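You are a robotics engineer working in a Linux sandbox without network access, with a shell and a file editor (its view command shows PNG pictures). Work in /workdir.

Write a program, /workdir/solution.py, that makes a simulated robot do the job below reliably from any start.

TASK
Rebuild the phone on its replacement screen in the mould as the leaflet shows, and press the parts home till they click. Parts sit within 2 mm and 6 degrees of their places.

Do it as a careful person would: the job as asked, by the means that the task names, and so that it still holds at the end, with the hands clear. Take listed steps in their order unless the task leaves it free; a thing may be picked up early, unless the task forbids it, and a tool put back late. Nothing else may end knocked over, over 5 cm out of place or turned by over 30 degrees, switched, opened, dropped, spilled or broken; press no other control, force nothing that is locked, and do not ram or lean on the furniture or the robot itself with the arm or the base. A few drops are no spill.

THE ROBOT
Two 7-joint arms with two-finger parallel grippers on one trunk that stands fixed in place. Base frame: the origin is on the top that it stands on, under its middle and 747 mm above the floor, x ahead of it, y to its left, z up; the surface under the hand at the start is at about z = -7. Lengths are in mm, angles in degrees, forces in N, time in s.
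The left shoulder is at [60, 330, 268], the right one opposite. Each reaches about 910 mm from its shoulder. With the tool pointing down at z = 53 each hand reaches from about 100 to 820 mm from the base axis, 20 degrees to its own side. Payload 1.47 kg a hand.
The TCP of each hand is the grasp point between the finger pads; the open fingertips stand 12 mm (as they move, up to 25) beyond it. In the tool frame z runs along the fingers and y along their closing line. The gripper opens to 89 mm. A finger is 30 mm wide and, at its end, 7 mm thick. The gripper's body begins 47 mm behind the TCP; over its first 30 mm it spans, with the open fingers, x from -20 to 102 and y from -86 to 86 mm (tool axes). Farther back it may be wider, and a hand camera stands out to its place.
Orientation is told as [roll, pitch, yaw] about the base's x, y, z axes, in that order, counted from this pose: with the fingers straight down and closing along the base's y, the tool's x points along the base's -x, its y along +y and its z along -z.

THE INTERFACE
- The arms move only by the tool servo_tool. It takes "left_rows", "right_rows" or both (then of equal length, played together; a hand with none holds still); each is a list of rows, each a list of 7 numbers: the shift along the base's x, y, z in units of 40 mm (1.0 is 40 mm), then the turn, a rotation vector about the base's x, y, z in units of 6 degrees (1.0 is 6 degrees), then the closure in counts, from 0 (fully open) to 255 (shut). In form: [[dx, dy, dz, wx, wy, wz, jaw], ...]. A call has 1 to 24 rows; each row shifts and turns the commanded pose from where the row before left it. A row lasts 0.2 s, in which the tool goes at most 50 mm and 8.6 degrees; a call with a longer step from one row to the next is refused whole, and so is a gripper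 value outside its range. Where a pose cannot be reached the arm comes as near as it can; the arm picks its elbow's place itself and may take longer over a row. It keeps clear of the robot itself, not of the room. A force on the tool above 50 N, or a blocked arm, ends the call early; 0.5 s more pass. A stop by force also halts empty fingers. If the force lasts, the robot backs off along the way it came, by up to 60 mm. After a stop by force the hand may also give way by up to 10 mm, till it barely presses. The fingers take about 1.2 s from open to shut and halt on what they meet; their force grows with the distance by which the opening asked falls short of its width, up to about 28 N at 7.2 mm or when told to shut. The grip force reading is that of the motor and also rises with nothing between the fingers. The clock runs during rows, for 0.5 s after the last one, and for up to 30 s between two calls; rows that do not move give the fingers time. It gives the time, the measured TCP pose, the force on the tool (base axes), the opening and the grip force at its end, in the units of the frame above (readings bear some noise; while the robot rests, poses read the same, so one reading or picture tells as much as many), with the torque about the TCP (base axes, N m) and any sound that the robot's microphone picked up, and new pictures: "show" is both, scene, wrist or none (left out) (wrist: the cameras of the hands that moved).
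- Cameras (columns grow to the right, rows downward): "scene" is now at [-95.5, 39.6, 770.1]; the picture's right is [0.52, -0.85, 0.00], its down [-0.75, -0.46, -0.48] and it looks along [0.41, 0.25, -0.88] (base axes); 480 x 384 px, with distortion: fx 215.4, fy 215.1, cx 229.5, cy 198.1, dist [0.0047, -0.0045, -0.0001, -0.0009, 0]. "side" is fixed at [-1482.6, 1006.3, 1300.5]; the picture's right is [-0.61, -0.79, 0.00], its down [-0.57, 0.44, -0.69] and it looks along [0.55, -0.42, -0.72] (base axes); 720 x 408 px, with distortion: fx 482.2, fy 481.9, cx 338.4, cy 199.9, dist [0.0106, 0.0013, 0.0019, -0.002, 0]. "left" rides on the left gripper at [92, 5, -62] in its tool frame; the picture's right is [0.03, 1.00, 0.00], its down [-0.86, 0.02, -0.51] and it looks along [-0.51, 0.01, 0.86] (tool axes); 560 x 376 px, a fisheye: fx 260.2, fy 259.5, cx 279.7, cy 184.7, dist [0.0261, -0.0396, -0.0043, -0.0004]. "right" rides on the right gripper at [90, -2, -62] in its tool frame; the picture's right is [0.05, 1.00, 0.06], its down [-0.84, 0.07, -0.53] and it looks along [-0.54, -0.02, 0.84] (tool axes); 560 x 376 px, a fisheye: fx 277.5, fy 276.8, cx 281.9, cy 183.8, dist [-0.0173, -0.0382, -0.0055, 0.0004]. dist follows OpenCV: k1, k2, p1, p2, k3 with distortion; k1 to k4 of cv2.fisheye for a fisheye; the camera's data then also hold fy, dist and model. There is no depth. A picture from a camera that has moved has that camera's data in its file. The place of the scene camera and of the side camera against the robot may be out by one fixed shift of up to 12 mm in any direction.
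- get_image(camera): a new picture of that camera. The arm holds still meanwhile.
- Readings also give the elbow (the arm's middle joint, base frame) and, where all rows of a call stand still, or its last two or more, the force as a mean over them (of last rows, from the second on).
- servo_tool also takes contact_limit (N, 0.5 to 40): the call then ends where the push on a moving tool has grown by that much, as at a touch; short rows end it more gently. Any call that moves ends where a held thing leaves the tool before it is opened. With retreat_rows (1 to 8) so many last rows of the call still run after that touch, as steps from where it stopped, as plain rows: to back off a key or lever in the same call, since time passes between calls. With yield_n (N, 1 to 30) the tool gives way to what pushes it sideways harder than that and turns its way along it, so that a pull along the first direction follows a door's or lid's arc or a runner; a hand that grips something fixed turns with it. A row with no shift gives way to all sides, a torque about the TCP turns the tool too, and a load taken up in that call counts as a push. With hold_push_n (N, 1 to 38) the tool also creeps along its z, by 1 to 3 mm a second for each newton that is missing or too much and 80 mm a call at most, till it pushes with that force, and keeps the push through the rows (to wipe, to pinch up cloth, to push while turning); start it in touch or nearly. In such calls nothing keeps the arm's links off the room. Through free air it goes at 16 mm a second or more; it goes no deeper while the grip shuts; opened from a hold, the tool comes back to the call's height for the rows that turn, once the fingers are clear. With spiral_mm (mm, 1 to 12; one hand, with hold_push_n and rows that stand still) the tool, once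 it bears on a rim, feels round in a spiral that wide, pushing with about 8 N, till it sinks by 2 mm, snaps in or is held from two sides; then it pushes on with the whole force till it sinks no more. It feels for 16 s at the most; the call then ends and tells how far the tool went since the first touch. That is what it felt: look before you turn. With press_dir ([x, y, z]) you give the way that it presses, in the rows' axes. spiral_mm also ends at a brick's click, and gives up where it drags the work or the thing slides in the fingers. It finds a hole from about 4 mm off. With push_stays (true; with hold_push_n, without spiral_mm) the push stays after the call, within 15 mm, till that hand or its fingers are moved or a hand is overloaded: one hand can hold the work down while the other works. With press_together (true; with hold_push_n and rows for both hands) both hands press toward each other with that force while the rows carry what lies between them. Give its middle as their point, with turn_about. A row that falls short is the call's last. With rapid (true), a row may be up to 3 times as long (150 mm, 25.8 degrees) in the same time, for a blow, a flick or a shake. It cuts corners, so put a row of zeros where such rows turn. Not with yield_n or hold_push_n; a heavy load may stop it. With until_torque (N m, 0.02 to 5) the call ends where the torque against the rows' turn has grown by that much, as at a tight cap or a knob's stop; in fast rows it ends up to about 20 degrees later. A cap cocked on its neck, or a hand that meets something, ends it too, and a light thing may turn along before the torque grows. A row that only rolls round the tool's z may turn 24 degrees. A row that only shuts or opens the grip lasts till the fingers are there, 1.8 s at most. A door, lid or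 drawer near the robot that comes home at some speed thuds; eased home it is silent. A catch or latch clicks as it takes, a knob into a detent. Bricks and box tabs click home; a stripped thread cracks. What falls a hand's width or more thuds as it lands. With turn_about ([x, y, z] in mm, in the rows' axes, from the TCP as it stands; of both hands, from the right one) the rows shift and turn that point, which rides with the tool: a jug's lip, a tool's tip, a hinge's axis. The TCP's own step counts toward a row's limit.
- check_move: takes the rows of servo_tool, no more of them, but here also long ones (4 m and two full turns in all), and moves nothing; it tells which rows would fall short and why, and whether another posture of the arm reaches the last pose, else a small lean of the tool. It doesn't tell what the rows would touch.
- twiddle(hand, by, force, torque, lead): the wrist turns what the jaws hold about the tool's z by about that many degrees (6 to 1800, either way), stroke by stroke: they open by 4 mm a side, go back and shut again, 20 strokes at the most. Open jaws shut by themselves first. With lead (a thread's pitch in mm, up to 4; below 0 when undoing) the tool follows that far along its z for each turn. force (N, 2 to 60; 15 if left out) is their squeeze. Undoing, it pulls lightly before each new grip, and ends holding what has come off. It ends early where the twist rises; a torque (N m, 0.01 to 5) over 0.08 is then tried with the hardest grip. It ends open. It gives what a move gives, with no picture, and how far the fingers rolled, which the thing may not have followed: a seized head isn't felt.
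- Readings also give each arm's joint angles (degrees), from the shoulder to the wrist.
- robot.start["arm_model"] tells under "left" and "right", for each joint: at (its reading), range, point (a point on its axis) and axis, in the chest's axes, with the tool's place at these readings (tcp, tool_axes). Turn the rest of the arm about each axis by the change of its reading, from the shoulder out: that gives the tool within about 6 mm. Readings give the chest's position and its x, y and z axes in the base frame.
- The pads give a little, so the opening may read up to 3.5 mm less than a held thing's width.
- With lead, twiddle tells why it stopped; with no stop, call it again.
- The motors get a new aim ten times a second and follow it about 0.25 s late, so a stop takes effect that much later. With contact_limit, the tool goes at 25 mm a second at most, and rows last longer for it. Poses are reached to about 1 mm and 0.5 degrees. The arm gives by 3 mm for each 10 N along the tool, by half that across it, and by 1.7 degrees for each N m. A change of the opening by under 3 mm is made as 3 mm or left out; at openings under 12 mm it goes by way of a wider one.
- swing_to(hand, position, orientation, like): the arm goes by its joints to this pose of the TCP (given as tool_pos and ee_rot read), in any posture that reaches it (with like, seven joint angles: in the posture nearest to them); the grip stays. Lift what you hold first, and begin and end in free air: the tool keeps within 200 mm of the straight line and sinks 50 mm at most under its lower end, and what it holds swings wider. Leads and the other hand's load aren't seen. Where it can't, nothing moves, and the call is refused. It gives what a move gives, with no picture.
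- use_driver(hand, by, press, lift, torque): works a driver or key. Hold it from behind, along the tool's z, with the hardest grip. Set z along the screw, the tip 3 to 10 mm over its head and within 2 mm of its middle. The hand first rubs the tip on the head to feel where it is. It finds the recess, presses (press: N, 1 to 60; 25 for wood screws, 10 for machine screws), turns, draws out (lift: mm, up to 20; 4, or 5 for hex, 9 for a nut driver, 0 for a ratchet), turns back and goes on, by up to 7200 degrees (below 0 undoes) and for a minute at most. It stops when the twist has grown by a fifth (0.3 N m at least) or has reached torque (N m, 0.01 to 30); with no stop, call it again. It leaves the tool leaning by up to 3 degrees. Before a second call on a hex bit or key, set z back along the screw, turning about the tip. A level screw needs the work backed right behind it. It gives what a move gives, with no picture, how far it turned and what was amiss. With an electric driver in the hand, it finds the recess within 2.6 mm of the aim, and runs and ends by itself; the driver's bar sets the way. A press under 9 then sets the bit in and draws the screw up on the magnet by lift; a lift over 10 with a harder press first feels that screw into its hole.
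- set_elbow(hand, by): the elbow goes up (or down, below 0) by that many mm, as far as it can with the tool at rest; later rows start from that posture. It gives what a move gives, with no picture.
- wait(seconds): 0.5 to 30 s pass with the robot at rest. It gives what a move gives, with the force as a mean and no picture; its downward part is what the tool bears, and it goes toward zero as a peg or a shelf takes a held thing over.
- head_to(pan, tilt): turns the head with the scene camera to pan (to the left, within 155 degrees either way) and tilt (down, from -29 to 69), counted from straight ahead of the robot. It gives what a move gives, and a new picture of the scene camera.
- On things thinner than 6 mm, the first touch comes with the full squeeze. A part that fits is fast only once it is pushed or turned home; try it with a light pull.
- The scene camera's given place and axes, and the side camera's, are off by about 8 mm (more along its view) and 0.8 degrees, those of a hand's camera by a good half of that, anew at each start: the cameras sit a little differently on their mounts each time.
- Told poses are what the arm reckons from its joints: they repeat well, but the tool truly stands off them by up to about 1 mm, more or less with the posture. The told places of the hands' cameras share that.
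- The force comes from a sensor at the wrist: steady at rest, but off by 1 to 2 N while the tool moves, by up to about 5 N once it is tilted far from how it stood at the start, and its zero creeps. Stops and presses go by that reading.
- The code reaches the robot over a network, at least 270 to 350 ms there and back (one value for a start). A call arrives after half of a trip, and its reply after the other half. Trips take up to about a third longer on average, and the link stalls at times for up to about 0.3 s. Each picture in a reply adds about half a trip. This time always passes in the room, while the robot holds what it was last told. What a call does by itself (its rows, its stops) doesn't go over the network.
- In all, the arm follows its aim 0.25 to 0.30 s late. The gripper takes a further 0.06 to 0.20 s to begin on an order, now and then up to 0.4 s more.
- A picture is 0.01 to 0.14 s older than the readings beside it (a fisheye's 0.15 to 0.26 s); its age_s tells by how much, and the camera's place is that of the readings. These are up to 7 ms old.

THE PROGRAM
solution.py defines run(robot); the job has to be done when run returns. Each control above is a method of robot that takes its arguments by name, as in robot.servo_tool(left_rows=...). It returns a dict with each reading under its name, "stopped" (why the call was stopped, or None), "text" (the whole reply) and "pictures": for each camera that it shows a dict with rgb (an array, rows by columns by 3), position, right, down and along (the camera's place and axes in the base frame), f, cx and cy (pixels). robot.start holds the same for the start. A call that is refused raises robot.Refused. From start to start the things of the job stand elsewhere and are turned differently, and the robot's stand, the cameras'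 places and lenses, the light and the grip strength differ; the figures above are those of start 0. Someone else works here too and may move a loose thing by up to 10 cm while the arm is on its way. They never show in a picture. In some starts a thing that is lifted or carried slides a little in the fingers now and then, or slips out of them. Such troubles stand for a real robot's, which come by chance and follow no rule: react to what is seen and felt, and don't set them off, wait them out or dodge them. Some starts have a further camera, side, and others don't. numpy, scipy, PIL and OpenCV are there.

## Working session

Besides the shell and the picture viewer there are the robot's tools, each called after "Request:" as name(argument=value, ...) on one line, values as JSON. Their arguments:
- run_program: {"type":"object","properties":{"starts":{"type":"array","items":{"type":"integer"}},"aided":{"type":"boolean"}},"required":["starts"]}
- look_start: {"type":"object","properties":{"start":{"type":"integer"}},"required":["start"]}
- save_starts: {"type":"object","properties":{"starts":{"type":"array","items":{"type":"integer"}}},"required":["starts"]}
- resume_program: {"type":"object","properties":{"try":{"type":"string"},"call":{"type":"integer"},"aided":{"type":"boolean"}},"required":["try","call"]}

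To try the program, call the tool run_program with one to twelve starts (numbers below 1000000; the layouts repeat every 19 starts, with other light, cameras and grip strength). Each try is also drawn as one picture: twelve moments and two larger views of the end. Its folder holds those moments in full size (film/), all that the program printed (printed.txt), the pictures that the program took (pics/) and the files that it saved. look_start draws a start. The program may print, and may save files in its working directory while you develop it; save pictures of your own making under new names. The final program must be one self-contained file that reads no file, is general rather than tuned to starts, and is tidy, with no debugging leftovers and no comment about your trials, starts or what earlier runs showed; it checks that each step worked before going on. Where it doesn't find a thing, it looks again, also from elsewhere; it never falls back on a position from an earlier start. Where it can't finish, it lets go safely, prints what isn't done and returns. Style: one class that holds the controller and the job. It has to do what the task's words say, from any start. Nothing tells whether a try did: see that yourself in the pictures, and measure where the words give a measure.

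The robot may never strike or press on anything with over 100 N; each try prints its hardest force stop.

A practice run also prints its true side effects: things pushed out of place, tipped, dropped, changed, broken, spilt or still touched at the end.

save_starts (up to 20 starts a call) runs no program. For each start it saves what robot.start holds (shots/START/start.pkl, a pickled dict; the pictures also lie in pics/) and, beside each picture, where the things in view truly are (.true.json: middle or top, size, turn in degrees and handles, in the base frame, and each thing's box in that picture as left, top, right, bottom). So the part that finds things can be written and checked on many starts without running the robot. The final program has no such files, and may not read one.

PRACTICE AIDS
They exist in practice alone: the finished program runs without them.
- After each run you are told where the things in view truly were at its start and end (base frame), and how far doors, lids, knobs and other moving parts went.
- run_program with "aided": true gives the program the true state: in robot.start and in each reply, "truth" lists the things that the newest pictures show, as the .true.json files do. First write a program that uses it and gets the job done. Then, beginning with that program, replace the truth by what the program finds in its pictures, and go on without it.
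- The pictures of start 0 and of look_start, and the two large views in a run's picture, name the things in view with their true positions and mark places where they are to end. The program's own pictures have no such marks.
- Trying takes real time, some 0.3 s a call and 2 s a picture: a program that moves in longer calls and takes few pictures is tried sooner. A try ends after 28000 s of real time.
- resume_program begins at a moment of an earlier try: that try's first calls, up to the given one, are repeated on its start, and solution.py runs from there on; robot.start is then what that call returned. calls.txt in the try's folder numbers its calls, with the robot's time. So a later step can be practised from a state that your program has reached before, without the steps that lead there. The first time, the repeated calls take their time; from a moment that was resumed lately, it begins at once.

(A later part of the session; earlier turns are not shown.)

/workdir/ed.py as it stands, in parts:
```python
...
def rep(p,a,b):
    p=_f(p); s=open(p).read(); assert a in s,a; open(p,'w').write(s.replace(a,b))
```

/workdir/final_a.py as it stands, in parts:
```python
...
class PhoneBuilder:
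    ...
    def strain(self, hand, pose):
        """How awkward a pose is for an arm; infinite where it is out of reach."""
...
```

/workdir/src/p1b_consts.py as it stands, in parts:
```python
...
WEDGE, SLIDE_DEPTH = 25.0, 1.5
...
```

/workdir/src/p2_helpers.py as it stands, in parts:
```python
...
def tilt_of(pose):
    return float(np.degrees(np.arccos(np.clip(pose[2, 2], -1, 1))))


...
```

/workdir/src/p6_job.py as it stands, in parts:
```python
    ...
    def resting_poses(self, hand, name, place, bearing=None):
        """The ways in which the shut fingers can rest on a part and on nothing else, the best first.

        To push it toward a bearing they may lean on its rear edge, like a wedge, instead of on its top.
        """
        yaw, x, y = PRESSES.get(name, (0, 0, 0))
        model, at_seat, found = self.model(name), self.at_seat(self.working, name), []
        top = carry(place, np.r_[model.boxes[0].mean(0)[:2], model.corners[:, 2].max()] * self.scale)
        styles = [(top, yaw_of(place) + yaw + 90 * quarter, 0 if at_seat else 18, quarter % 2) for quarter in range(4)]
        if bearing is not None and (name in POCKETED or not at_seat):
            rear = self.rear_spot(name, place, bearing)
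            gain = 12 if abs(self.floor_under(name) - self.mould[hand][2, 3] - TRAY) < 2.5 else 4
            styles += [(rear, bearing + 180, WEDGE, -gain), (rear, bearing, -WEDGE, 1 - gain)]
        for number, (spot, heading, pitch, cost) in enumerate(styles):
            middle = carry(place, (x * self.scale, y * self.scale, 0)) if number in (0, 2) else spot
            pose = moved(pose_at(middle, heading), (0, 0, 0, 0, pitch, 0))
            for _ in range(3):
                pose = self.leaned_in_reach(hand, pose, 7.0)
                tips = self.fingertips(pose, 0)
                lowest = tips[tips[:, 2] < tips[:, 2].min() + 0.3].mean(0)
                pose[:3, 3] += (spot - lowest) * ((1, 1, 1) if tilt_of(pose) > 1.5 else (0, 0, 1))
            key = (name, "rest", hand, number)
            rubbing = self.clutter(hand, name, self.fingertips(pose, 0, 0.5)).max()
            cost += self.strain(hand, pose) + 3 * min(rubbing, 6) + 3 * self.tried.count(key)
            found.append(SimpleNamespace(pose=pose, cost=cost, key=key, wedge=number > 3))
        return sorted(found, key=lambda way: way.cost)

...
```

```bash
cd /workdir && cat ed.py lg.sh
```

```text
import glob
def _f(p): return glob.glob(f'/workdir/src/{p}_*.py')[0]
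def sub(p,a,b,new):
    p=_f(p); s=open(p).read(); i=s.index(a); j=s.index(b,i) if b else len(s); open(p,'w').write(s[:i]+new+s[j:])
def rep(p,a,b):
    p=_f(p); s=open(p).read(); assert a in s,a; open(p,'w').write(s.replace(a,b))
#!/bin/bash
# lg.sh RUN [from-part] [to-part]   env W=width, N=max lines per part
f=$(ls -d /workdir/runs/$1)/log.txt
sed -E 's/ +\| [0-9.]+ (stopped: )?touch.*//; s/ +\| [0-9.]+ / |/; s/  +/ /g; s/\[ /[/g; s/ \]/]/g; s/off guess //; s/(^| |\[|-)0\./\1./g; s/locate [a-z ]*(l|r)(eft|ight)/L \1/; s/stopped in row [0-9]+ \([a-z]+ hand\): //; s/; the commanded.*//; s/ \(the readings.*//; s/Trying again/TA/; s/ phone \[[^]]*\]//; s/, /,/g; s/last look/ll/' $f | grep -v '^\s*$' | awk -v a="== $2" -v b="== $3" -v n=${N:-1000} 'BEGIN{p=(a=="== ")} /^==/{k=0} b!="== "&&index($0,b)==1{if(p)exit} a!="== "&&index($0,a)==1{p=1} p&&k++<n' | cut -c1-${W:-150}
```

```bash
cd /workdir && python3 - <<'E'
from ed import *
rep('p6',"""            cost += self.strain(hand, pose) + 3 * min(rubbing, 6) + 3 * self.tried.count(key)
            found.append(SimpleNamespace(pose=pose, cost=cost, key=key, wedge=number > 3))""","""            cost += self.strain(hand, pose) + 3 * min(rubbing, 6) + 3 * self.tried.count(key)
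            cost += 15 * (number > 3 and tilt_of(pose) < WEDGE - 8)
            found.append(SimpleNamespace(pose=pose, cost=cost, key=key, wedge=number > 3))""")
E
cp -r src src_ctx11a; ./build.sh; cat src/p0_head.py src/p1b_consts.py src/p5_find.py
```

```text
"""Rebuilds a phone in its mould, part by part, as the leaflet shows.

Things are found by matching drawn models of them against the pictures of the
hand cameras. Lengths are in mm, angles in degrees and forces in N.
"""
from itertools import product
from types import SimpleNamespace

import cv2
import numpy as np
from scipy.spatial.transform import Rotation

SEATS = {
    "mould": (0, 0, 0), "screen": (0, 0, 0), "frame": (0, 0, 2.1), "main board": (40.2, 0, 3.3),
    "camera": (50.4, 16.4, 3.3), "earpiece": (51.7, 0, 3.3), "socket board": (-47.3, 5.8, 3.3),
    "motor": (-46.8, -20, 3.3), "loudspeaker": (-47.3, 5.8, 5.4), "battery": (-6.8, 0, 3.3),
    "shield": (33.9, 0, 6.0), "cover": (0, 0, 5.4),
}
ORDER = ("screen", "frame", "main board", "camera", "earpiece", "socket board", "motor", "loudspeaker",
         "battery", "shield", "cover")
SHELLS = ("screen", "frame", "cover")
UNCLIPPED = ("screen", "earpiece", "motor")
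POCKETED = ("camera", "earpiece", "motor")
THIN = ("main board", "socket board", "shield")
# The angles about its long axis at which a part may come to lie when it falls.
ROLLS = {"camera": (0, 180, 90), "earpiece": (0, 180, 90), "motor": (0, 180, 90),
         "socket board": (0, 180), "loudspeaker": (0, 180), "shield": (0, 180)}
SYMMETRY = {"camera": 90, "earpiece": 180, "motor": 1}
# The weight of colour against brightness for the parts that only their colours give away.
VIVID = {"camera": 10.0, "shield": 5.0, "cover": 6.0}
# The level beyond which white is glare on a plain, glossy part.
GLOSSY = {"cover": 44}

# The tool's yaw and place on a part, the width between the pads, and how far the tips go under the part's bottom.
# The corners of a pedestal stand out beside the long edges of its part, so the grips by the ends come first.
GRIPS = {
    "screen": [(0, x, 0, 57, 3) for x in (0, -18, 18)],
    "frame": [(0, x, 0, 57, 2) for x in (0, -18, 18)],
    "main board": [(0, -15, 0, 51, 1.7), (90, -6.3, 9, 18.6, 1.7)],
    "camera": [(0, 0, 0, 10.5, 0.6), (90, 0, 0, 10.5, 0.6)],
    "earpiece": [(90, 0, -4, 7, 0.6), (0, 0, 0, 13.5, 0.8)],
    "socket board": [(0, 0, 0, 34.8, 2), (90, 0, 0, 17.2, 1.7)],
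    "motor": [(90, 0, 7, 9.7, 0.4), (0, 0, 0, 9.7, 0.4)],
    "loudspeaker": [(0, 0, 0, 32.8, 0.8), (90, 0, 0, 17.2, 0.7)],
    "battery": [(0, 0, 0, 46.4, -0.3), (90, 0, 0, 58, -0.3)],
    "shield": [(0, -12.5, 0, 50.4, 1.5), (90, 0, -4, 18.2, 1.5)],
    "cover": [(0, x, 0, 57, 0.8) for x in (0, -18, 18)],
}
# The yaw and the place of the shut fingers where they press a part and miss its neighbours.
PRESSES = {
    "frame": (0, -6, 0), "main board": (90, -6, 0), "camera": (0, -8, 0), "earpiece": (0, -10, 0),
    "socket board": (90, 0, 0), "motor": (90, 0, 8), "loudspeaker": (90, 0, 0), "shield": (90, 0, 0),
}

# Heights over the mould's pad.
MAT, TRAY, PLATE, PEDESTAL, PHONE, POST, HOVER, CARRY = -21.0, -14.8, -12.0, -7.2, 5.0, 7.2, 12.0, 16.0
# A small part turns over as it falls from here, where its middle is just beyond the edge of one of the mould's posts.
BRINK = (44.8, 38.3)
# A part that stands on its side falls on its back when it is let go at this slope.
TOPPLE = 35.0

HANDS = ("left", "right")
OTHER = {"left": "right", "right": "left"}
SIDE = {"left": 1, "right": -1}
FULL_OPENING = 88.8
FINGER_WIDTH, FINGER_END = 30.0, 7.0
# The wrist's height over the TCP, and its distances from its own and from the other arm's base.
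WRIST_HEIGHT, NEAREST, FARTHEST, NEAREST_OTHER = 225.0, 210.0, 715.0, 202.0
MOUNT_SPREAD = (6.0, 6.0, 6.0, 0.5, 0.5, 0.5)
ARM_WOBBLE = (0.15, 0.15, 0.15, 0.06, 0.06, 0.06, 0.0)
LIKE, SURE, VERY_LIKE = 0.55, 0.68, 0.75
# The lean of fingers that push a part from behind, and how deep those that drag it by its top are aimed.
WEDGE, SLIDE_DEPTH = 25.0, 1.5
LIGHT_PRESS, FULL_PRESS = 8.0, 37.0
# What a move that fails, or a fit that goes astray, may raise.
SETBACKS = (RuntimeError, ValueError, cv2.error)

    # ---- Finding things ----

    def record(self, tag, name, shots, **more):  # DEV
        import pickle  # DEV
        hand = shots[0].camera  # DEV
        self.records.append(dict(tag=tag, name=name, hand=hand, mount=self.mount[hand].copy(), scale=self.scale, gain=self.gain[hand].copy(), clock=self.reading["clock"], mould=self.mould.get(hand), phone=self.phone.copy(), seated=list(self.seated), truth=self.reading.get("truth"),  # DEV
                                 shots=[dict(lens={k: v for k, v in s.lens.items() if k != "rgb"}, tool=s.tool, opening=s.opening, total=int(s.lens["rgb"].sum())) for s in shots], **more))  # DEV
        pickle.dump(self.records, open("records.pkl", "wb"))  # DEV

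    def view_pose(self, hand, target, wrist, height=55.0, offset=35.0):
        """A pose as near over a place as the arm gets, with the camera on the side that an angle of the wrist gives."""
        distance, bearing = self.polar(hand, target)
        yaw, z = bearing + 180 + wrist, max(target[2] + height, self.mould[hand][2, 3] + 48)
        position = self.around(hand, max(distance, NEAREST), bearing, z) + turn([0, 0, yaw]) @ (offset, 0, 0)
        for arm, nearest, farthest in ((OTHER[hand], NEAREST_OTHER + 25, np.inf), (hand, NEAREST + 5, FARTHEST - 35)):
            distance, bearing = self.polar(arm, position)
            position = self.around(arm, np.clip(distance, nearest, farthest), bearing, z)
        return pose_at(position, yaw)

    def view(self, hand, target, wrist, height=55.0, offset=35.0):
        """A picture of a place from a height, which is kept in the album."""
        shot = self.look(hand, self.view_pose(hand, target, wrist, height, offset))
        self.album.append(SimpleNamespace(hand=hand, picture=shot.lens, tool=shot.tool, opening=shot.opening,
                                          centre=np.array(target), radius=45 + 0.7 * height, handled=[]))
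        return shot

    def two_views(self, hand, target):
        """Pictures of a place from two sides, from which the fingers hide it least."""
        def behind_fingers(wrist):
            x, y, _ = carry(np.linalg.inv(self.view_pose(hand, target, wrist)), target)
            return max(x - max(abs(y) - 25, 0), 0)

        side = 1 if self.wrist_now(hand) > 0 else -1
        return [self.view(hand, target, min(way * np.array([80, 55, 105, 30, 130]), key=behind_fingers))
                for way in (side, -side)]

    def nearer_hand(self, place):
        return min(HANDS, key=lambda hand: self.polar(hand, place)[0])

    def find_mould(self):
        """Finds the mould roughly with the head camera, turning the head and the arms aside if need be."""
        picture = self.robot.start["pictures"]["scene"]
        for pan, bearing in ((0, 10), (35, -20), (-35, 40), (0, 60), (None, None)):
            shot = self.make_shot("scene", picture)
            for peak in self.search(shot, "mould", np.array([280, 0, 15.0]), 520, 6):
                match = self.fit([shot], self.model("mould"), peak.pose, (20, 20, 0.01, 0.01, 0.01, 10), (1, 1))
                print("scene", match.pose[:3, 3].round(), round(yaw_of(match.pose)), round(match.likeness, 2))  # DEV
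                if match.likeness > VERY_LIKE:
                    self.mould = {hand: match.pose.copy() for hand in HANDS}
                    return
            if pan is not None:
                for hand in HANDS:
                    self.park(hand, SIDE[hand] * bearing)
                picture = self.note(self.robot.head_to(pan=pan, tilt=62))["pictures"]["scene"]
        raise RuntimeError("the mould was not found")

    def calibrate(self, hand):
        """Measures the mould, its size and the place of a hand's camera together, from all round and by touch."""
        model, centre = self.model("mould"), self.mould[hand][:3, 3].copy()
        self.make_room(hand, [centre])
        self.jaws(hand, FULL_OPENING)
        side = 1 if self.wrist_now(hand) > 0 else -1
        shots = [self.view(hand, centre, side * wrist, height, offset) for wrist, height, offset in
                 ((135, 110, 10), (85, 60, 30), (30, 130, 20), (-30, 60, 10), (-85, 100, 35), (-135, 60, 10))]
        self.mount[hand] = np.eye(4)
        sightings = []
        for shot in shots:
            guesses = [self.mould[hand]] + [peak.pose for peak in self.search(shot, "mould", centre, 60, 2)]
            match = max((self.fit([shot], model, guess, (10, 10, 10, 0.01, 0.01, 8), (6, 3)) for guess in guesses),
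                        key=lambda match: match.likeness)
            sightings += [(shot.told[:3, :3], match.pose)] * (match.likeness > LIKE)
            print(round(match.likeness, 2), end=" ")  # DEV
        if len(sightings) < 2:
            raise RuntimeError(f"the {hand} hand does not see the mould")
        table = np.vstack([np.c_[np.eye(3), -axes] for axes, _ in sightings] + [0.1 * np.eye(3, 6, 3)])
        places = np.concatenate([pose[:3, 3] for _, pose in sightings] + [np.zeros(3)])
        centre, shift = np.linalg.lstsq(table, places, rcond=None)[0].reshape(2, 3)
        self.mount[hand] = pose_at(shift)
        match = SimpleNamespace(pose=pose_at(centre, yaw_of(sum(pose for _, pose in sightings))))
        for levels in ((6, 4, 2), (1,)):
            match = self.fit(shots, model, match.pose, (12, 12, 12, 0.01, 0.01, 5), levels, calibrate=True, resize=True)
            for shot in shots:
                shot.clear = self.clear_pixels(shot)
        if match.likeness < LIKE:
            raise RuntimeError(f"the {hand} hand does not see the mould")
        self.mould[hand] = match.pose
        self.gain[hand] *= match.gain
        error = self.pad_height(hand) - match.pose[2, 3]
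        self.mould[hand] = raised(match.pose, error)
        self.mount[hand][:3, 3] += shots[0].told[2, :3] * error
        print(self.mould[hand][:3, 3].round(2), round(yaw_of(match.pose), 2), between(np.eye(4), self.mount[hand]).round(2), round(self.scale, 4), round(match.likeness, 2))  # DEV
        self.record("cal", "mould", shots, pose=self.mould[hand])  # DEV

    def pad_height(self, hand):
        """Feels how high the mould's pad is, or its plate where the pad is too near an arm's base."""
        spots = [(self.leaned_in_reach(hand, self.mould[hand] @ pose_at((0, y * self.scale, 50), yaw)), level)
                 for y, level in ((0, 0.0), (40, PLATE), (-40, PLATE)) for yaw in (0, 180)]
        above, level = min(spots, key=lambda spot: self.strain(hand, spot[0]) - spot[1] / 20)
        self.jaws(hand, 0)
        self.travel(hand, above)
        above = self.aim[hand]
        if not self.feel(hand, raised(above, level - 42), 2.0):
            raise RuntimeError(f"the {hand} hand does not feel the mould")
        self.play(hand, [raised(self.tool(hand), 4)] * 3)
        self.feel(hand, raised(self.aim[hand], -9), 0.7)
        height = self.fingertips(self.tool(hand), 0)[:, 2].min() - level * self.scale
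        self.travel(hand, above)
        return height

    def overview(self, x, y, hand=None):
        """A picture from high over a spot on the table."""
        centre = carry(self.mould[self.working], (x, y, PEDESTAL))
        hand = hand or self.nearer_hand(centre)
        self.make_room(hand, [centre])
        self.jaws(hand, FULL_OPENING)
        wrist = 0 if self.polar(hand, centre)[0] < 250 else self.wrist_now(hand).clip(-80, 80)
        return self.view(hand, centre, wrist, 170, -10)

    def in_row(self, name, pose, heading):
        """How well, from 0 to 1, a place for one of the small parts lines up with the others along a heading."""
        others = [stand[:3, 3] for other, stand in self.stands.items() if other not in (name, *SHELLS)]
        along, across, _ = np.abs((np.reshape(others, (-1, 3)) - pose[:3, 3]) @ turn([0, 0, heading])).T
        return min(np.sum(np.clip(1.2 - across / 15, 0, 1) * (along < 220)) / 2.5, 1) * (name not in SHELLS)

    def survey(self):
        """Looks over the rests on both sides of the mould, and notes where each part lies."""
        peaks = {name: [] for name in ORDER}

        def best(name):
            return max((peak.score for peak in peaks[name]), default=0)

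        for x, y in ((-370, 0), (-200, 0), (200, 0), (370, 0), (340, -70), (210, -70), (-210, -70), (-340, -70)):
            if y and min(map(best, ORDER)) > 0.7:
                break
            shot, page = self.overview(x, y), self.album[-1]
            self.record("survey", None, [shot], centre=page.centre)  # DEV
            for name in ORDER:
                if best(name) < 0.88:
                    peaks[name] += self.search(shot, name, page.centre, page.radius, 3)
        self.note_stands({name: found for name, found in peaks.items() if best(name) > 0.4})
        print("survey", self.row_heading, {n: (round(best(n), 2), *self.places[n][:2, 3].round().astype(int).tolist(), round(yaw_of(self.places[n]))) for n in self.places})  # DEV

    def note_stands(self, peaks):
        """Chooses a place for each part among those that look like it; the small parts stand in rows."""
        self.stands = {name: max(found, key=lambda peak: peak.score).pose for name, found in peaks.items()}
        votes = [sum(self.in_row(*stand, heading) for stand in self.stands.items()) for heading in range(180)]
        self.row_heading = np.argmax(sum(np.roll(votes, step) for step in range(-4, 5)))
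        for name, found in peaks.items():
            place = max(found, key=lambda peak: peak.score + 0.2 * self.in_row(name, peak.pose, self.row_heading)).pose
            self.places[name] = self.stands[name] = place
            self.trails[name], self.last_seen[name] = [place[:3, 3]], len(self.album)

    def backdrop(self, hand, pose):
        """What lies under a part that is at the mould."""
        if np.linalg.norm(pose[:3, 3] - self.mould[hand][:3, 3]) < 150:
            return self.model("mould", *self.seated), self.mould[hand] @ self.phone
        return None

    def seat(self, hand, name):
        """Where a part is let go: in its place or, unless it lies the right way up, where it will tip over."""
        phone = self.mould[hand] @ self.phone
        if not self.roll[name]:
            return phone @ pose_at(np.multiply(SEATS[name], self.scale))
        if self.roll[name] == 90:
            return phone @ pose_at((0, 0, PHONE), axes=turn([0, -TOPPLE, 0]))
        brinks = [self.mould[hand] @ pose_at(np.r_[np.multiply(BRINK, sides), POST + 0.5] * self.scale, 90)
                  for sides in ((-1, -1), (1, -1), (-1, 1), (1, 1))]
        return max(brinks, key=lambda brink: min(240, *(self.polar(arm, brink[:3, 3])[0] for arm in HANDS)))

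    def each_way_up(self, name):
        """Sets a part's model on each of the faces in turn that the part may have landed on."""
        for self.roll[name] in ROLLS[name] if name in ROLLS and self.carried[name] else (0,):
            yield self.model(name)

    def shows_colour(self, shots, name, pose):
        """Tells whether the middle of a small part is coloured, as it is on the top alone."""
        top = self.model(name).corners[:, 2].max()
        points = carry(pose, lattice((-1, -1, top), (1, 1, top), (3, 3, 1)))[None]
        return any(np.ptp(self.sample(shot, points)[0].mean((0, 1))) > 22 for shot in shots)

    def measure_phone(self, hand, shots):
        """Measures the mould anew, and where the phone lies in its play."""
        built = self.model("mould", *self.seated)
        whole = self.fit(shots, built, self.mould[hand], (1, 1, 0.3, 0.01, 0.01, 0.5), (3, 2))
        if whole.likeness < LIKE:
            print("   mould unlike", round(whole.likeness, 2))  # DEV
            return
        self.mould[hand] = whole.pose
        if "frame" in self.seated and len(shots) > 1:
            phone = self.fit(shots, self.model(*self.seated), whole.pose @ self.phone,
                             (0.7, 0.7, 0.01, 0.01, 0.01, 0.7), (2, 1), (self.model("mould"), whole.pose))
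            if phone.visible > 0.4 and phone.likeness > LIKE:
                self.phone = np.linalg.inv(whole.pose) @ phone.pose

    def settle_fit(self, shots, name, guess, spread, backdrop, tilt=(12, 12)):
        """Fits a part at the slope of a guess, or at another slope where that matches clearly better."""
        model = self.model(name)
        levels = (3, 2, 1) if np.ptp(model.corners[:, :2], axis=0).min() > 15 else (2, 1)
        level = self.fit(shots, model, guess, (*spread[:3], 0.01, 0.01, spread[3]), levels, backdrop)
        sloping = self.fit(shots, model, guess, (*spread[:3], *tilt, spread[3]), (2, 1), backdrop, start=level.pose)
        return sloping if sloping.likeness > level.likeness + 0.02 else level

    def headings(self, name, pose):
        """A pose found from above, and its reverse for a part on its side, which looks the same both ways."""
        return [pose, pose @ pose_at((0, 0, 0), 180)][:1 + (self.roll[name] == 90)]

    def pick_out(self, shots, name, guess, backdrop):
        """Matches of a part anywhere near a guess in two pictures, at any height."""
        model, matches, coarse = self.model(name), [], 2 if name in POCKETED else 3
        pad = self.mould[shots[0].camera][2, 3]
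        for shot, other in (shots, shots[::-1]):
            eye = self.eye(shot)[:3, 3]
            for peak in self.search(shot, name, guess[:3, 3], 30, 2):
                ray = peak.pose[:3, 3] - eye
                poses = [pose_at(eye + ray * (pad + z - eye[2]) / ray[2], yaw_of(heading))
                         for z in np.arange(MAT, HOVER, 3.0) for heading in self.headings(name, peak.pose)]
                pose = max(poses, key=lambda pose: self.compare(other, model, pose, coarse).likeness)
                matches.append(self.settle_fit(shots, name, pose, (4, 4, 4, 12), backdrop))
        return matches

    def pale_level(self, shot, centre):
        """The brightness that parts a rest's dark top from its pale pedestals, round a place in a picture."""
        seen, clear = self.sample(shot, centre + lattice((-40, -40, 0), (40, 40, 0), (21, 21, 1))[None], 2)
        greys = seen[(clear > 0) & (np.ptp(seen, axis=-1) < 15), 1]
        return 1.45 * np.clip(np.percentile(np.r_[greys, 50], 40), 50, 80) + 5

    def least_credit(self, hand, name):
        """How well a match has to fit; more is asked of the first sight of a part, above all off the pedestals."""
        if self.carried[name] or name in SHELLS:
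            return LIKE
        return max(SURE + 0.12 * self.fallen(hand, name) - 0.03 * len(self.misses[name]), LIKE)

    def locate(self, hand, name):
        """Measures a part from close by. Gives its likeness, or 0 unless it is about where it was thought to be."""
        laid_in, last = self.at_seat(hand, name), self.places.pop(name)
        guess, middle = levelled(last), last[:3, 3]
        self.make_room(hand, [middle, self.mould[hand][:3, 3]])
        shots = self.two_views(hand, middle)
        self.close_shots = [(shot, self.pale_level(shot, middle)) for shot in shots]
        if self.backdrop(hand, guess):
            self.measure_phone(hand, [self.without(shot, name, guess) for shot in shots])
        backdrop, matches = self.backdrop(hand, guess), []
        for model in self.each_way_up(name):
            body = model.boxes[0].mean(0) * (1, 1, 0) * self.scale
            guesses = [guess, guess @ pose_at(body, model.symmetry / 2) @ pose_at(-body)] + [last] * (tilt_of(last) > 6)
            matches += [self.settle_fit(shots, name, pose, (4, 4, 4, 15), backdrop) for pose in guesses]
        if max(match.credit - 0.15 * bool(match.roll) for match in matches) < VERY_LIKE:
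            matches += [match for _ in self.each_way_up(name) for match in self.pick_out(shots, name, guess, backdrop)]
        for match in matches:
            self.roll[name] = match.roll
            match.credit -= self.look_alike(name, match.pose)
            if match.credit > LIKE and name in POCKETED and match.roll != 90:
                match.credit -= 0.25 * (self.shows_colour(shots, name, match.pose) == bool(match.roll))
            if match.credit > LIKE and match.roll:
                match.credit -= self.seen_before(hand, name, match)
            askew = laid_in and abs(wrap(yaw_of(match.pose) - yaw_of(guess), self.model(name).symmetry)) > 25
            match.score = match.credit - apart(match.pose[:3, 3], middle) / 300 - 0.05 * bool(match.roll) - 0.15 * askew
        best = max(matches, key=lambda match: match.score)
        print(" locate", name, hand, best.roll or "", {r: round(max(m.credit for m in matches if m.roll == r), 2) for r in {m.roll for m in matches}}, len(matches), "off guess", between(guess, best.pose).round(1), "z", round(best.pose[2, 3] - self.mould[hand][2, 3], 2))  # DEV
        self.record("locate", name, shots, guess=guess, pose=best.pose, likeness=best.likeness, roll=best.roll)  # DEV
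        self.roll[name], self.matches = best.roll, matches  # DEV
        self.places[name], self.roll[name] = best.pose, best.roll
        if best.credit < self.least_credit(hand, name):
            self.misses[name].append(middle)
            del self.places[name]
            return 0.0
        if not self.carried[name] and not self.fallen(hand, name):
            self.stands[name] = best.pose
        for page in self.album:
            page.handled.append((name, best.pose))
        return best.credit * (apart(best.pose[:3, 3], middle) < 25)

    def old_shot(self, page):
        """The picture on a page of the album, less the parts that have been handled since."""
        shot = self.make_shot(page.hand, page.picture, page.tool, page.opening)
        for name, pose in page.handled:
            shot = self.without(shot, name, pose, 2.5)
        return shot

    def look_alike(self, name, pose):
        """What speaks against a match at a bare pedestal or sunk in an empty pocket, as these look like parts."""
        if any(self.carried[other] and apart(stand[:3, 3], pose[:3, 3]) < 8 for other, stand in self.stands.items()):
            return (0.4 if self.roll[name] else 0.2) * (name not in SHELLS)
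        x, y, z = self.on_table(pose[:3, 3])
        return 0.4 * bool(self.roll[name] and abs(x) < 60 and abs(y) < 28 and z < SEATS["battery"][2] - 0.7)

    def seen_before(self, hand, name, match, earlier=None):
        """What speaks against a match for a lost part: that the same was there to be seen before the loss."""
        middle = match.pose[:3, 3]
        pages = [page for page in self.album[:self.last_seen[name]] if apart(page.centre, middle) < page.radius]
        if not self.carried[name] or not (earlier or pages):
            return 0.0
        before = self.fit([earlier or self.old_shot(pages[-1])], self.model(name), match.pose,
                          (2, 2, 0.01, 0.01, 0.01, 3), (2, 1), self.backdrop(hand, match.pose))
        return max(before.likeness * np.sqrt(before.visible) - match.likeness + 0.35, 0)

    def second_looks(self, name):
        """Pictures of where a lost part may be, each with its page and, if there is one, the same view before."""
        pages = self.album[:self.last_seen[name]]
        numbers = []
        for point in self.trails[name]:
            numbers += [k for k, page in enumerate(pages) if apart(page.centre, point) < page.radius - 10][:-3:-1]
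        numbers += [k for k, page in enumerate(pages) if page.radius > 150][:4]
        for page in (pages[k] for k in dict.fromkeys(numbers)):
            self.make_room(page.hand, [page.centre])
            self.jaws(page.hand, np.clip(page.opening, 0, FULL_OPENING))
            yield self.look(page.hand, page.tool), page, self.old_shot(page)
        for x, y in product(range(-450, 451, 150), (-90, 60)):
            yield self.overview(x, y), self.album[-1], None

    def sightings(self, name, shot, page, earlier):
        """Where a picture seems to show a lost part: a score, a pose and a roll for each place."""
        mould = self.mould[page.hand][:3, 3]
        for model in self.each_way_up(name):
            peaks = self.search(shot, name, np.r_[page.centre[:2], mould[2] + TRAY], page.radius, 4, earlier)
            if apart(page.centre, mould) < page.radius + 40:
                peaks += self.search(shot, name, mould + (0, 0, PHONE), 70, 2, earlier)
            for peak in peaks:
                match = max((self.settle_fit([shot], name, pose, (4, 4, 4, 12), self.backdrop(page.hand, pose))
                             for pose in self.headings(name, peak.pose)), key=lambda match: match.credit)
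                doubts = bool(model.roll) + 2 * sum(apart(miss, match.pose[:3, 3]) < 20 for miss in self.misses[name])
                astray = min((apart(point, match.pose[:3, 3]) for point in self.trails[name]), default=0)
                score = match.credit + peak.bonus - 0.1 * doubts - min(astray / 1000, 0.2)
                if not self.carried[name] and match.credit > LIKE:
                    score += 0.3 * self.in_row(name, match.pose, self.row_heading)
                if score > 0.3:
                    score -= self.look_alike(name, match.pose) + self.seen_before(page.hand, name, match, earlier)
                    yield score, match.pose, model.roll

    def look_round(self, name):
        """Looks for a lost part back along its way and then all over the mat, less choosy with each picture."""
        best = (0.3, None, 0)
        for count, (shot, page, earlier) in enumerate(self.second_looks(name)):
            best = max([best, *self.sightings(name, shot, page, earlier)], key=lambda sighting: sighting[0])
            self.record("again", name, [shot] + [earlier] * bool(earlier), centre=page.centre, radius=page.radius, pose=best[1], handled=list(page.handled))  # DEV
            if best[0] > 0.97 - 0.02 * count:
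                break
        if best[1] is None:
            raise LookupError(f"the {name} was not found")
        print("   sighting", count, round(best[0], 2), best[1][:3, 3].round(), best[2])  # DEV
        self.places[name], self.roll[name] = best[1:]
```

```bash
cd /workdir && sed -n 1,181p src/p6_job.py
```

```text
    # ---- Planning a grip ----

    def fingertips(self, tool, opening, slack=0.0):
        """Points on the ends of both fingers, and within some slack round them."""
        reach, z = FINGER_WIDTH / 2 + slack / 4, -self.tip_length(opening)
        tip = lattice((-reach, opening / 2 + 0.3, z), (reach, opening / 2 + FINGER_END + slack, z), (21, 9, 1))
        return carry(tool, np.r_[tip, tip * (1, -1, 1)])

    def pad_edges(self, tool, width):
        """Points along both fingertips, just within the width that they close on."""
        reach, z = FINGER_WIDTH / 2, -self.tip_length(width)
        edge = np.linspace((-reach, width / 2 - 1.5, z), (reach, width / 2 - 1.5, z), 21)
        return carry(tool, np.r_[edge, edge * (1, -1, 1)])

    def overlap(self, points, model, pose):
        """How far each of some points would have to rise to be clear of a thing."""
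        local = carry(np.linalg.inv(pose), points)[:, None] / self.scale
        low, high = model.boxes[:, 0], model.boxes[:, 1]
        over = ((local[..., :2] > low[:, :2]) & (local[..., :2] < high[:, :2])).all(-1)
        return np.max((high[:, 2] - local[..., 2]) * over, axis=1, initial=0.0) * self.scale

    def neighbours(self, hand, name, points):
        """How far each of some points near a part would have to rise to be clear of the mould and the other parts."""
        place = self.places[name]
        things = [(self.model(other), pose) for other, pose in self.places.items()
                  if other != name and apart(pose[:3, 3], place[:3, 3]) < 130]
        things += [self.backdrop(hand, place)] if self.backdrop(hand, place) else []
        return np.max([np.zeros(len(points))] + [self.overlap(points, *thing) for thing in things], axis=0)

    def clutter(self, hand, name, points):
        """The same with the dark rests and their pale pedestals, as the last close pictures show them."""
        rises, pad = [self.neighbours(hand, name, points)], self.mould[hand][2, 3]

        def within(thing, pose, margin):
            local = carry(np.linalg.inv(levelled(pose)), points)[:, :2]
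            return (np.abs(local) < self.model(thing).corners.max(0)[:2] * self.scale + margin).all(1)

        bare = ~within("mould", self.mould[hand], 3) & ~within(name, self.places[name], 1.5)
        at_stand = np.any([within(other, stand, 35) for other, stand in self.stands.items()], axis=0)
        for level, where in ((TRAY, bare), (PEDESTAL, bare & at_stand)):
            for shot, pale in self.close_shots:
                seen = self.sample(shot, at_height(points[:, :2], pad + level)[None], 2)[0][0]
                darkest, palest = (25, pale + 12) if level == TRAY else (pale, 255)
                where = where & (np.ptp(seen, axis=1) < 15) & (darkest < seen[:, 1]) & (seen[:, 1] < palest)
            rises.append((pad + level - points[:, 2]) * where * bool(self.close_shots))
        return np.max(rises, axis=0)

    def fallen(self, hand, name):
        """Tells whether a part lies anywhere but level on a pedestal."""
        place = self.places[name]
        height = place[2, 3] - self.mould[hand][2, 3] + 2 * (name == "cover")  # The cover's rim hangs down.
        return bool(self.roll[name]) or tilt_of(place) > 6 or not -4 < height - PEDESTAL < 4.5

    def overhangs(self, hand, name, tool, width):
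        """Tells whether a small part is wider than its pedestal between the fingers, so that they can go deeper."""
        across = np.abs(turn([0, 0, yaw_of(tool) - self.row_heading])[:2, 1])
        pedestal = 0.8 * self.scale * np.ptp(self.model(name).corners, axis=0)[:2] @ across
        return name in POCKETED and not self.fallen(hand, name) and pedestal < 0.96 * width

    def lies_thin(self, hand, name):
        """Tells whether a board or a sheet lies flat on the ground, too low for the pads."""
        return name in THIN and self.fallen(hand, name) and tilt_of(self.places[name]) < 4

    def floor_under(self, name):
        return carry(self.places[name], self.model(name).corners * self.scale)[:, 2].min()

    def release_pose(self, hand, name, grip, width):
        """The lowest pose that holds a part over its seat and touches nothing, and the part's fall from there.

        Where the hand has to lean, the part's low edge is set over its place and the rest falls flat.
        """
        seat, corners = self.seat(hand, name), self.model(name).corners * self.scale
        tool = self.leaned_in_reach(hand, seat @ grip)
        gaps = carry(tool @ np.linalg.inv(grip), corners) - carry(seat, corners)
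        gaps = gaps[corners[:, 2] == 0]
        tool[:3, 3] -= gaps[gaps[:, 2].argmin()]
        lift = self.overlap(self.fingertips(tool, width, 2.5), *self.backdrop(hand, seat)).max()
        return raised(tool, lift), lift + np.ptp(gaps[:, 2]) / 2

    def grip_pose(self, name, grip, flip, shift, pitch, roll, pinch):
        """The tool's pose in a part's axes for one of its grips, leaned so that both pads still hold it.

        In a pinch the low corners of the fingertips hold it instead.
        """
        yaw, x, y, width, depth = grip
        tips = pose_at((x * self.scale, y * self.scale, -depth), yaw + flip)
        if shift:
            tips = tips @ pose_at((shift + np.linalg.inv(tips)[0, 3], 0, 0))
        if pitch:
            way = np.sign(pitch)
            span = way * carry(np.linalg.inv(tips), self.model(name).corners * self.scale)[:, 0]
            sink = min(np.ptp(span), 12) / 2 * np.tan(np.radians(abs(pitch)))
            corner = (way * min(span.max() + 1, FINGER_WIDTH / 2), 0, -sink)
            if pinch:
                corner = (way * (span.mean() + 2), 0, depth)
            tips = tips @ pose_at(corner, axes=turn([0, pitch, 0])) @ pose_at((-way * FINGER_WIDTH / 2, 0, 0))
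        sink = width / 2 * np.tan(np.radians(abs(roll)))
        return moved(tips, (0, 0, -sink, roll, 0, 0)) @ pose_at((0, 0, self.tip_length(width * self.scale)))

    def ways(self, hand, name):
        """The ways in which a hand can take a part to its seat, the best first."""
        place, seat, fallen = self.places[name], self.seat(hand, name), self.fallen(hand, name)
        parking = self.parking(OTHER[hand], [place[:3, 3], seat[:3, 3]])[0]
        leans = sorted(product(range(-24, 25, 3), range(-9, 10, 3)), key=lambda lean: abs(lean[0]) + 2 * abs(lean[1]))
        shifts = (0, -9, 9, -13, 13, -17, 17)[:1 if not fallen else 5 if name in POCKETED else 7]
        styles = [(shift, False) for shift in shifts] + [(0, True)] * self.lies_thin(hand, name)
        grips = [grip for grip in GRIPS[name] if self.roll[name] != 90 or grip[0] == 0]
        found = []
        for (rank, grip), flip, (shift, pinch) in product(enumerate(grips), (0, 180), styles):
            width, least = grip[3] * self.scale, np.inf
            for pitch, roll in leans:
                effort = abs(pitch) / 12 + abs(roll) * (0.1 + width / 200)
                if effort + np.hypot(pitch, roll) / 5 > least + 1 or (pinch and (abs(pitch) < 12 or roll)):
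                    continue
                hold, put = self.grip_pose(name, grip, flip, shift, pitch, roll, pinch), None
                for spin in range(0, 360, max(self.model(name).symmetry, 30 if fallen else 15)):
                    take = place @ pose_at((0, 0, 0), spin) @ hold
                    if self.strain(hand, take) == np.inf:
                        continue
                    if put is None:
                        put, fall = self.release_pose(hand, name, hold, width)
                    ease = effort + self.strain(hand, take) + self.strain(hand, put)
                    least = min(least, ease)
                    if ease < min(least + 3, np.inf):
                        keys = [(name, rank, (yaw_of(take) + 15) % 180 // 30), (name, rank, hand, flip, shift, spin)]
                        risk = self.risk(hand, name, grip, take, pinch)
                        cost = ease + risk + fall / 2 + abs(shift) / 15 + 1.5 * sum(map(self.tried.count, keys))
                        found.append(SimpleNamespace(cost=cost + parking, risk=risk,
                                                     note=(rank, flip, shift, spin, pitch, roll, round(float(fall), 1), round(tilt_of(put))),  # DEV
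                                                     keys=keys, grip=hold, take=take, put=put, width=width))
        return sorted(found, key=lambda way: way.cost)

    def risk(self, hand, name, grip, take, pinch):
        """What speaks against a grip: that the fingers are held up, so that they would ride over the part's edge."""
        width, fallen = grip[3] * self.scale, self.fallen(hand, name)
        ground = self.floor_under(name) if fallen else -np.inf

        def rises(obstacles, points):
            heights = obstacles(hand, name, points)
            return np.sort(heights * (points[:, 2] + heights > ground + 1.3))

        tips, faces = self.fingertips(take, width, 5.0), self.pad_edges(take, width)
        held_up = max(rises(self.clutter, tips)[-4], rises(self.neighbours, np.r_[tips, faces])[-1],
                      ground - tips[:, 2].min(), 0)
        narrow = fallen and rises(self.neighbours, self.fingertips(take, width, 12.0))[-1] > held_up + 5
        depths = np.split(self.overlap(faces, self.model(name), self.places[name]) - held_up, 2)
        bite = min(np.percentile(depth[depth > 0], 70) if depth.max() > 0.5 else 0 for depth in depths)
        if name in THIN and self.roll[name]:
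            bite = min(bite, 1.2)  # An overturned board slopes down to the ground on one side.
        bite += 1.5 * (pinch and bite > 0)
        crosswise = (grip != GRIPS[name][0] and not fallen) * (4 if name in THIN else 1)
        crosswise += name in POCKETED and not fallen and not self.overhangs(hand, name, take, width)
        return 3 * max(2.7 - bite, 0) + width / 25 * (bite < 2.6) + 4 * (bite < 1.8) + crosswise + 2 * narrow

    def over(self, hand, tool, opening, height, load=((0, 0, 0),)):
        """A pose shifted up or down till the fingertips, and the corners of a load, are a height over the pad."""
        points = np.r_[self.fingertips(tool, opening), carry(tool, load)]
        return raised(tool, self.mould[hand][2, 3] + height - points[:, 2].min())

    def choose_way(self, hand, name):
        """The best way to take a part that the arm says it can go, if there is one."""
        for way in self.ways(hand, name)[:16]:
            start, end = (self.over(hand, pose, way.width, CARRY) for pose in (way.take, way.put))
            across = self.route(hand, end, 0, start)
            if self.can_go(hand, [start, way.take, start] + across[::len(across) // 10 + 1] + [end, way.put]):
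                print("  way", hand, way.note, round(way.cost, 1), "risk", round(way.risk, 1), "r", round(self.polar(hand, way.take[:3, 3])[0]), round(self.polar(hand, way.put[:3, 3])[0]))  # DEV
                return way
            print("  no way", way.note)  # DEV
            self.tried.append(way.keys[1])
        return None

    def rear_spot(self, name, place, bearing):
        """The spot just behind the top edge of a part from which it can be pushed toward a bearing."""
        model = self.model(name)
        middle = place @ pose_at(model.boxes[0].mean(0) * (1, 1, 0) * self.scale, bearing - yaw_of(place))
        lane = lattice((-70, -FINGER_END, 0), (0, FINGER_END, 0), (141, 7, 1))
        heights = self.overlap(carry(middle, lane), model, place)
        rear = np.argmin(lane[:, 0] * (heights > 0))
        return carry(middle, (lane[rear, 0] - 2.2, 0, heights[rear] - 1))
```

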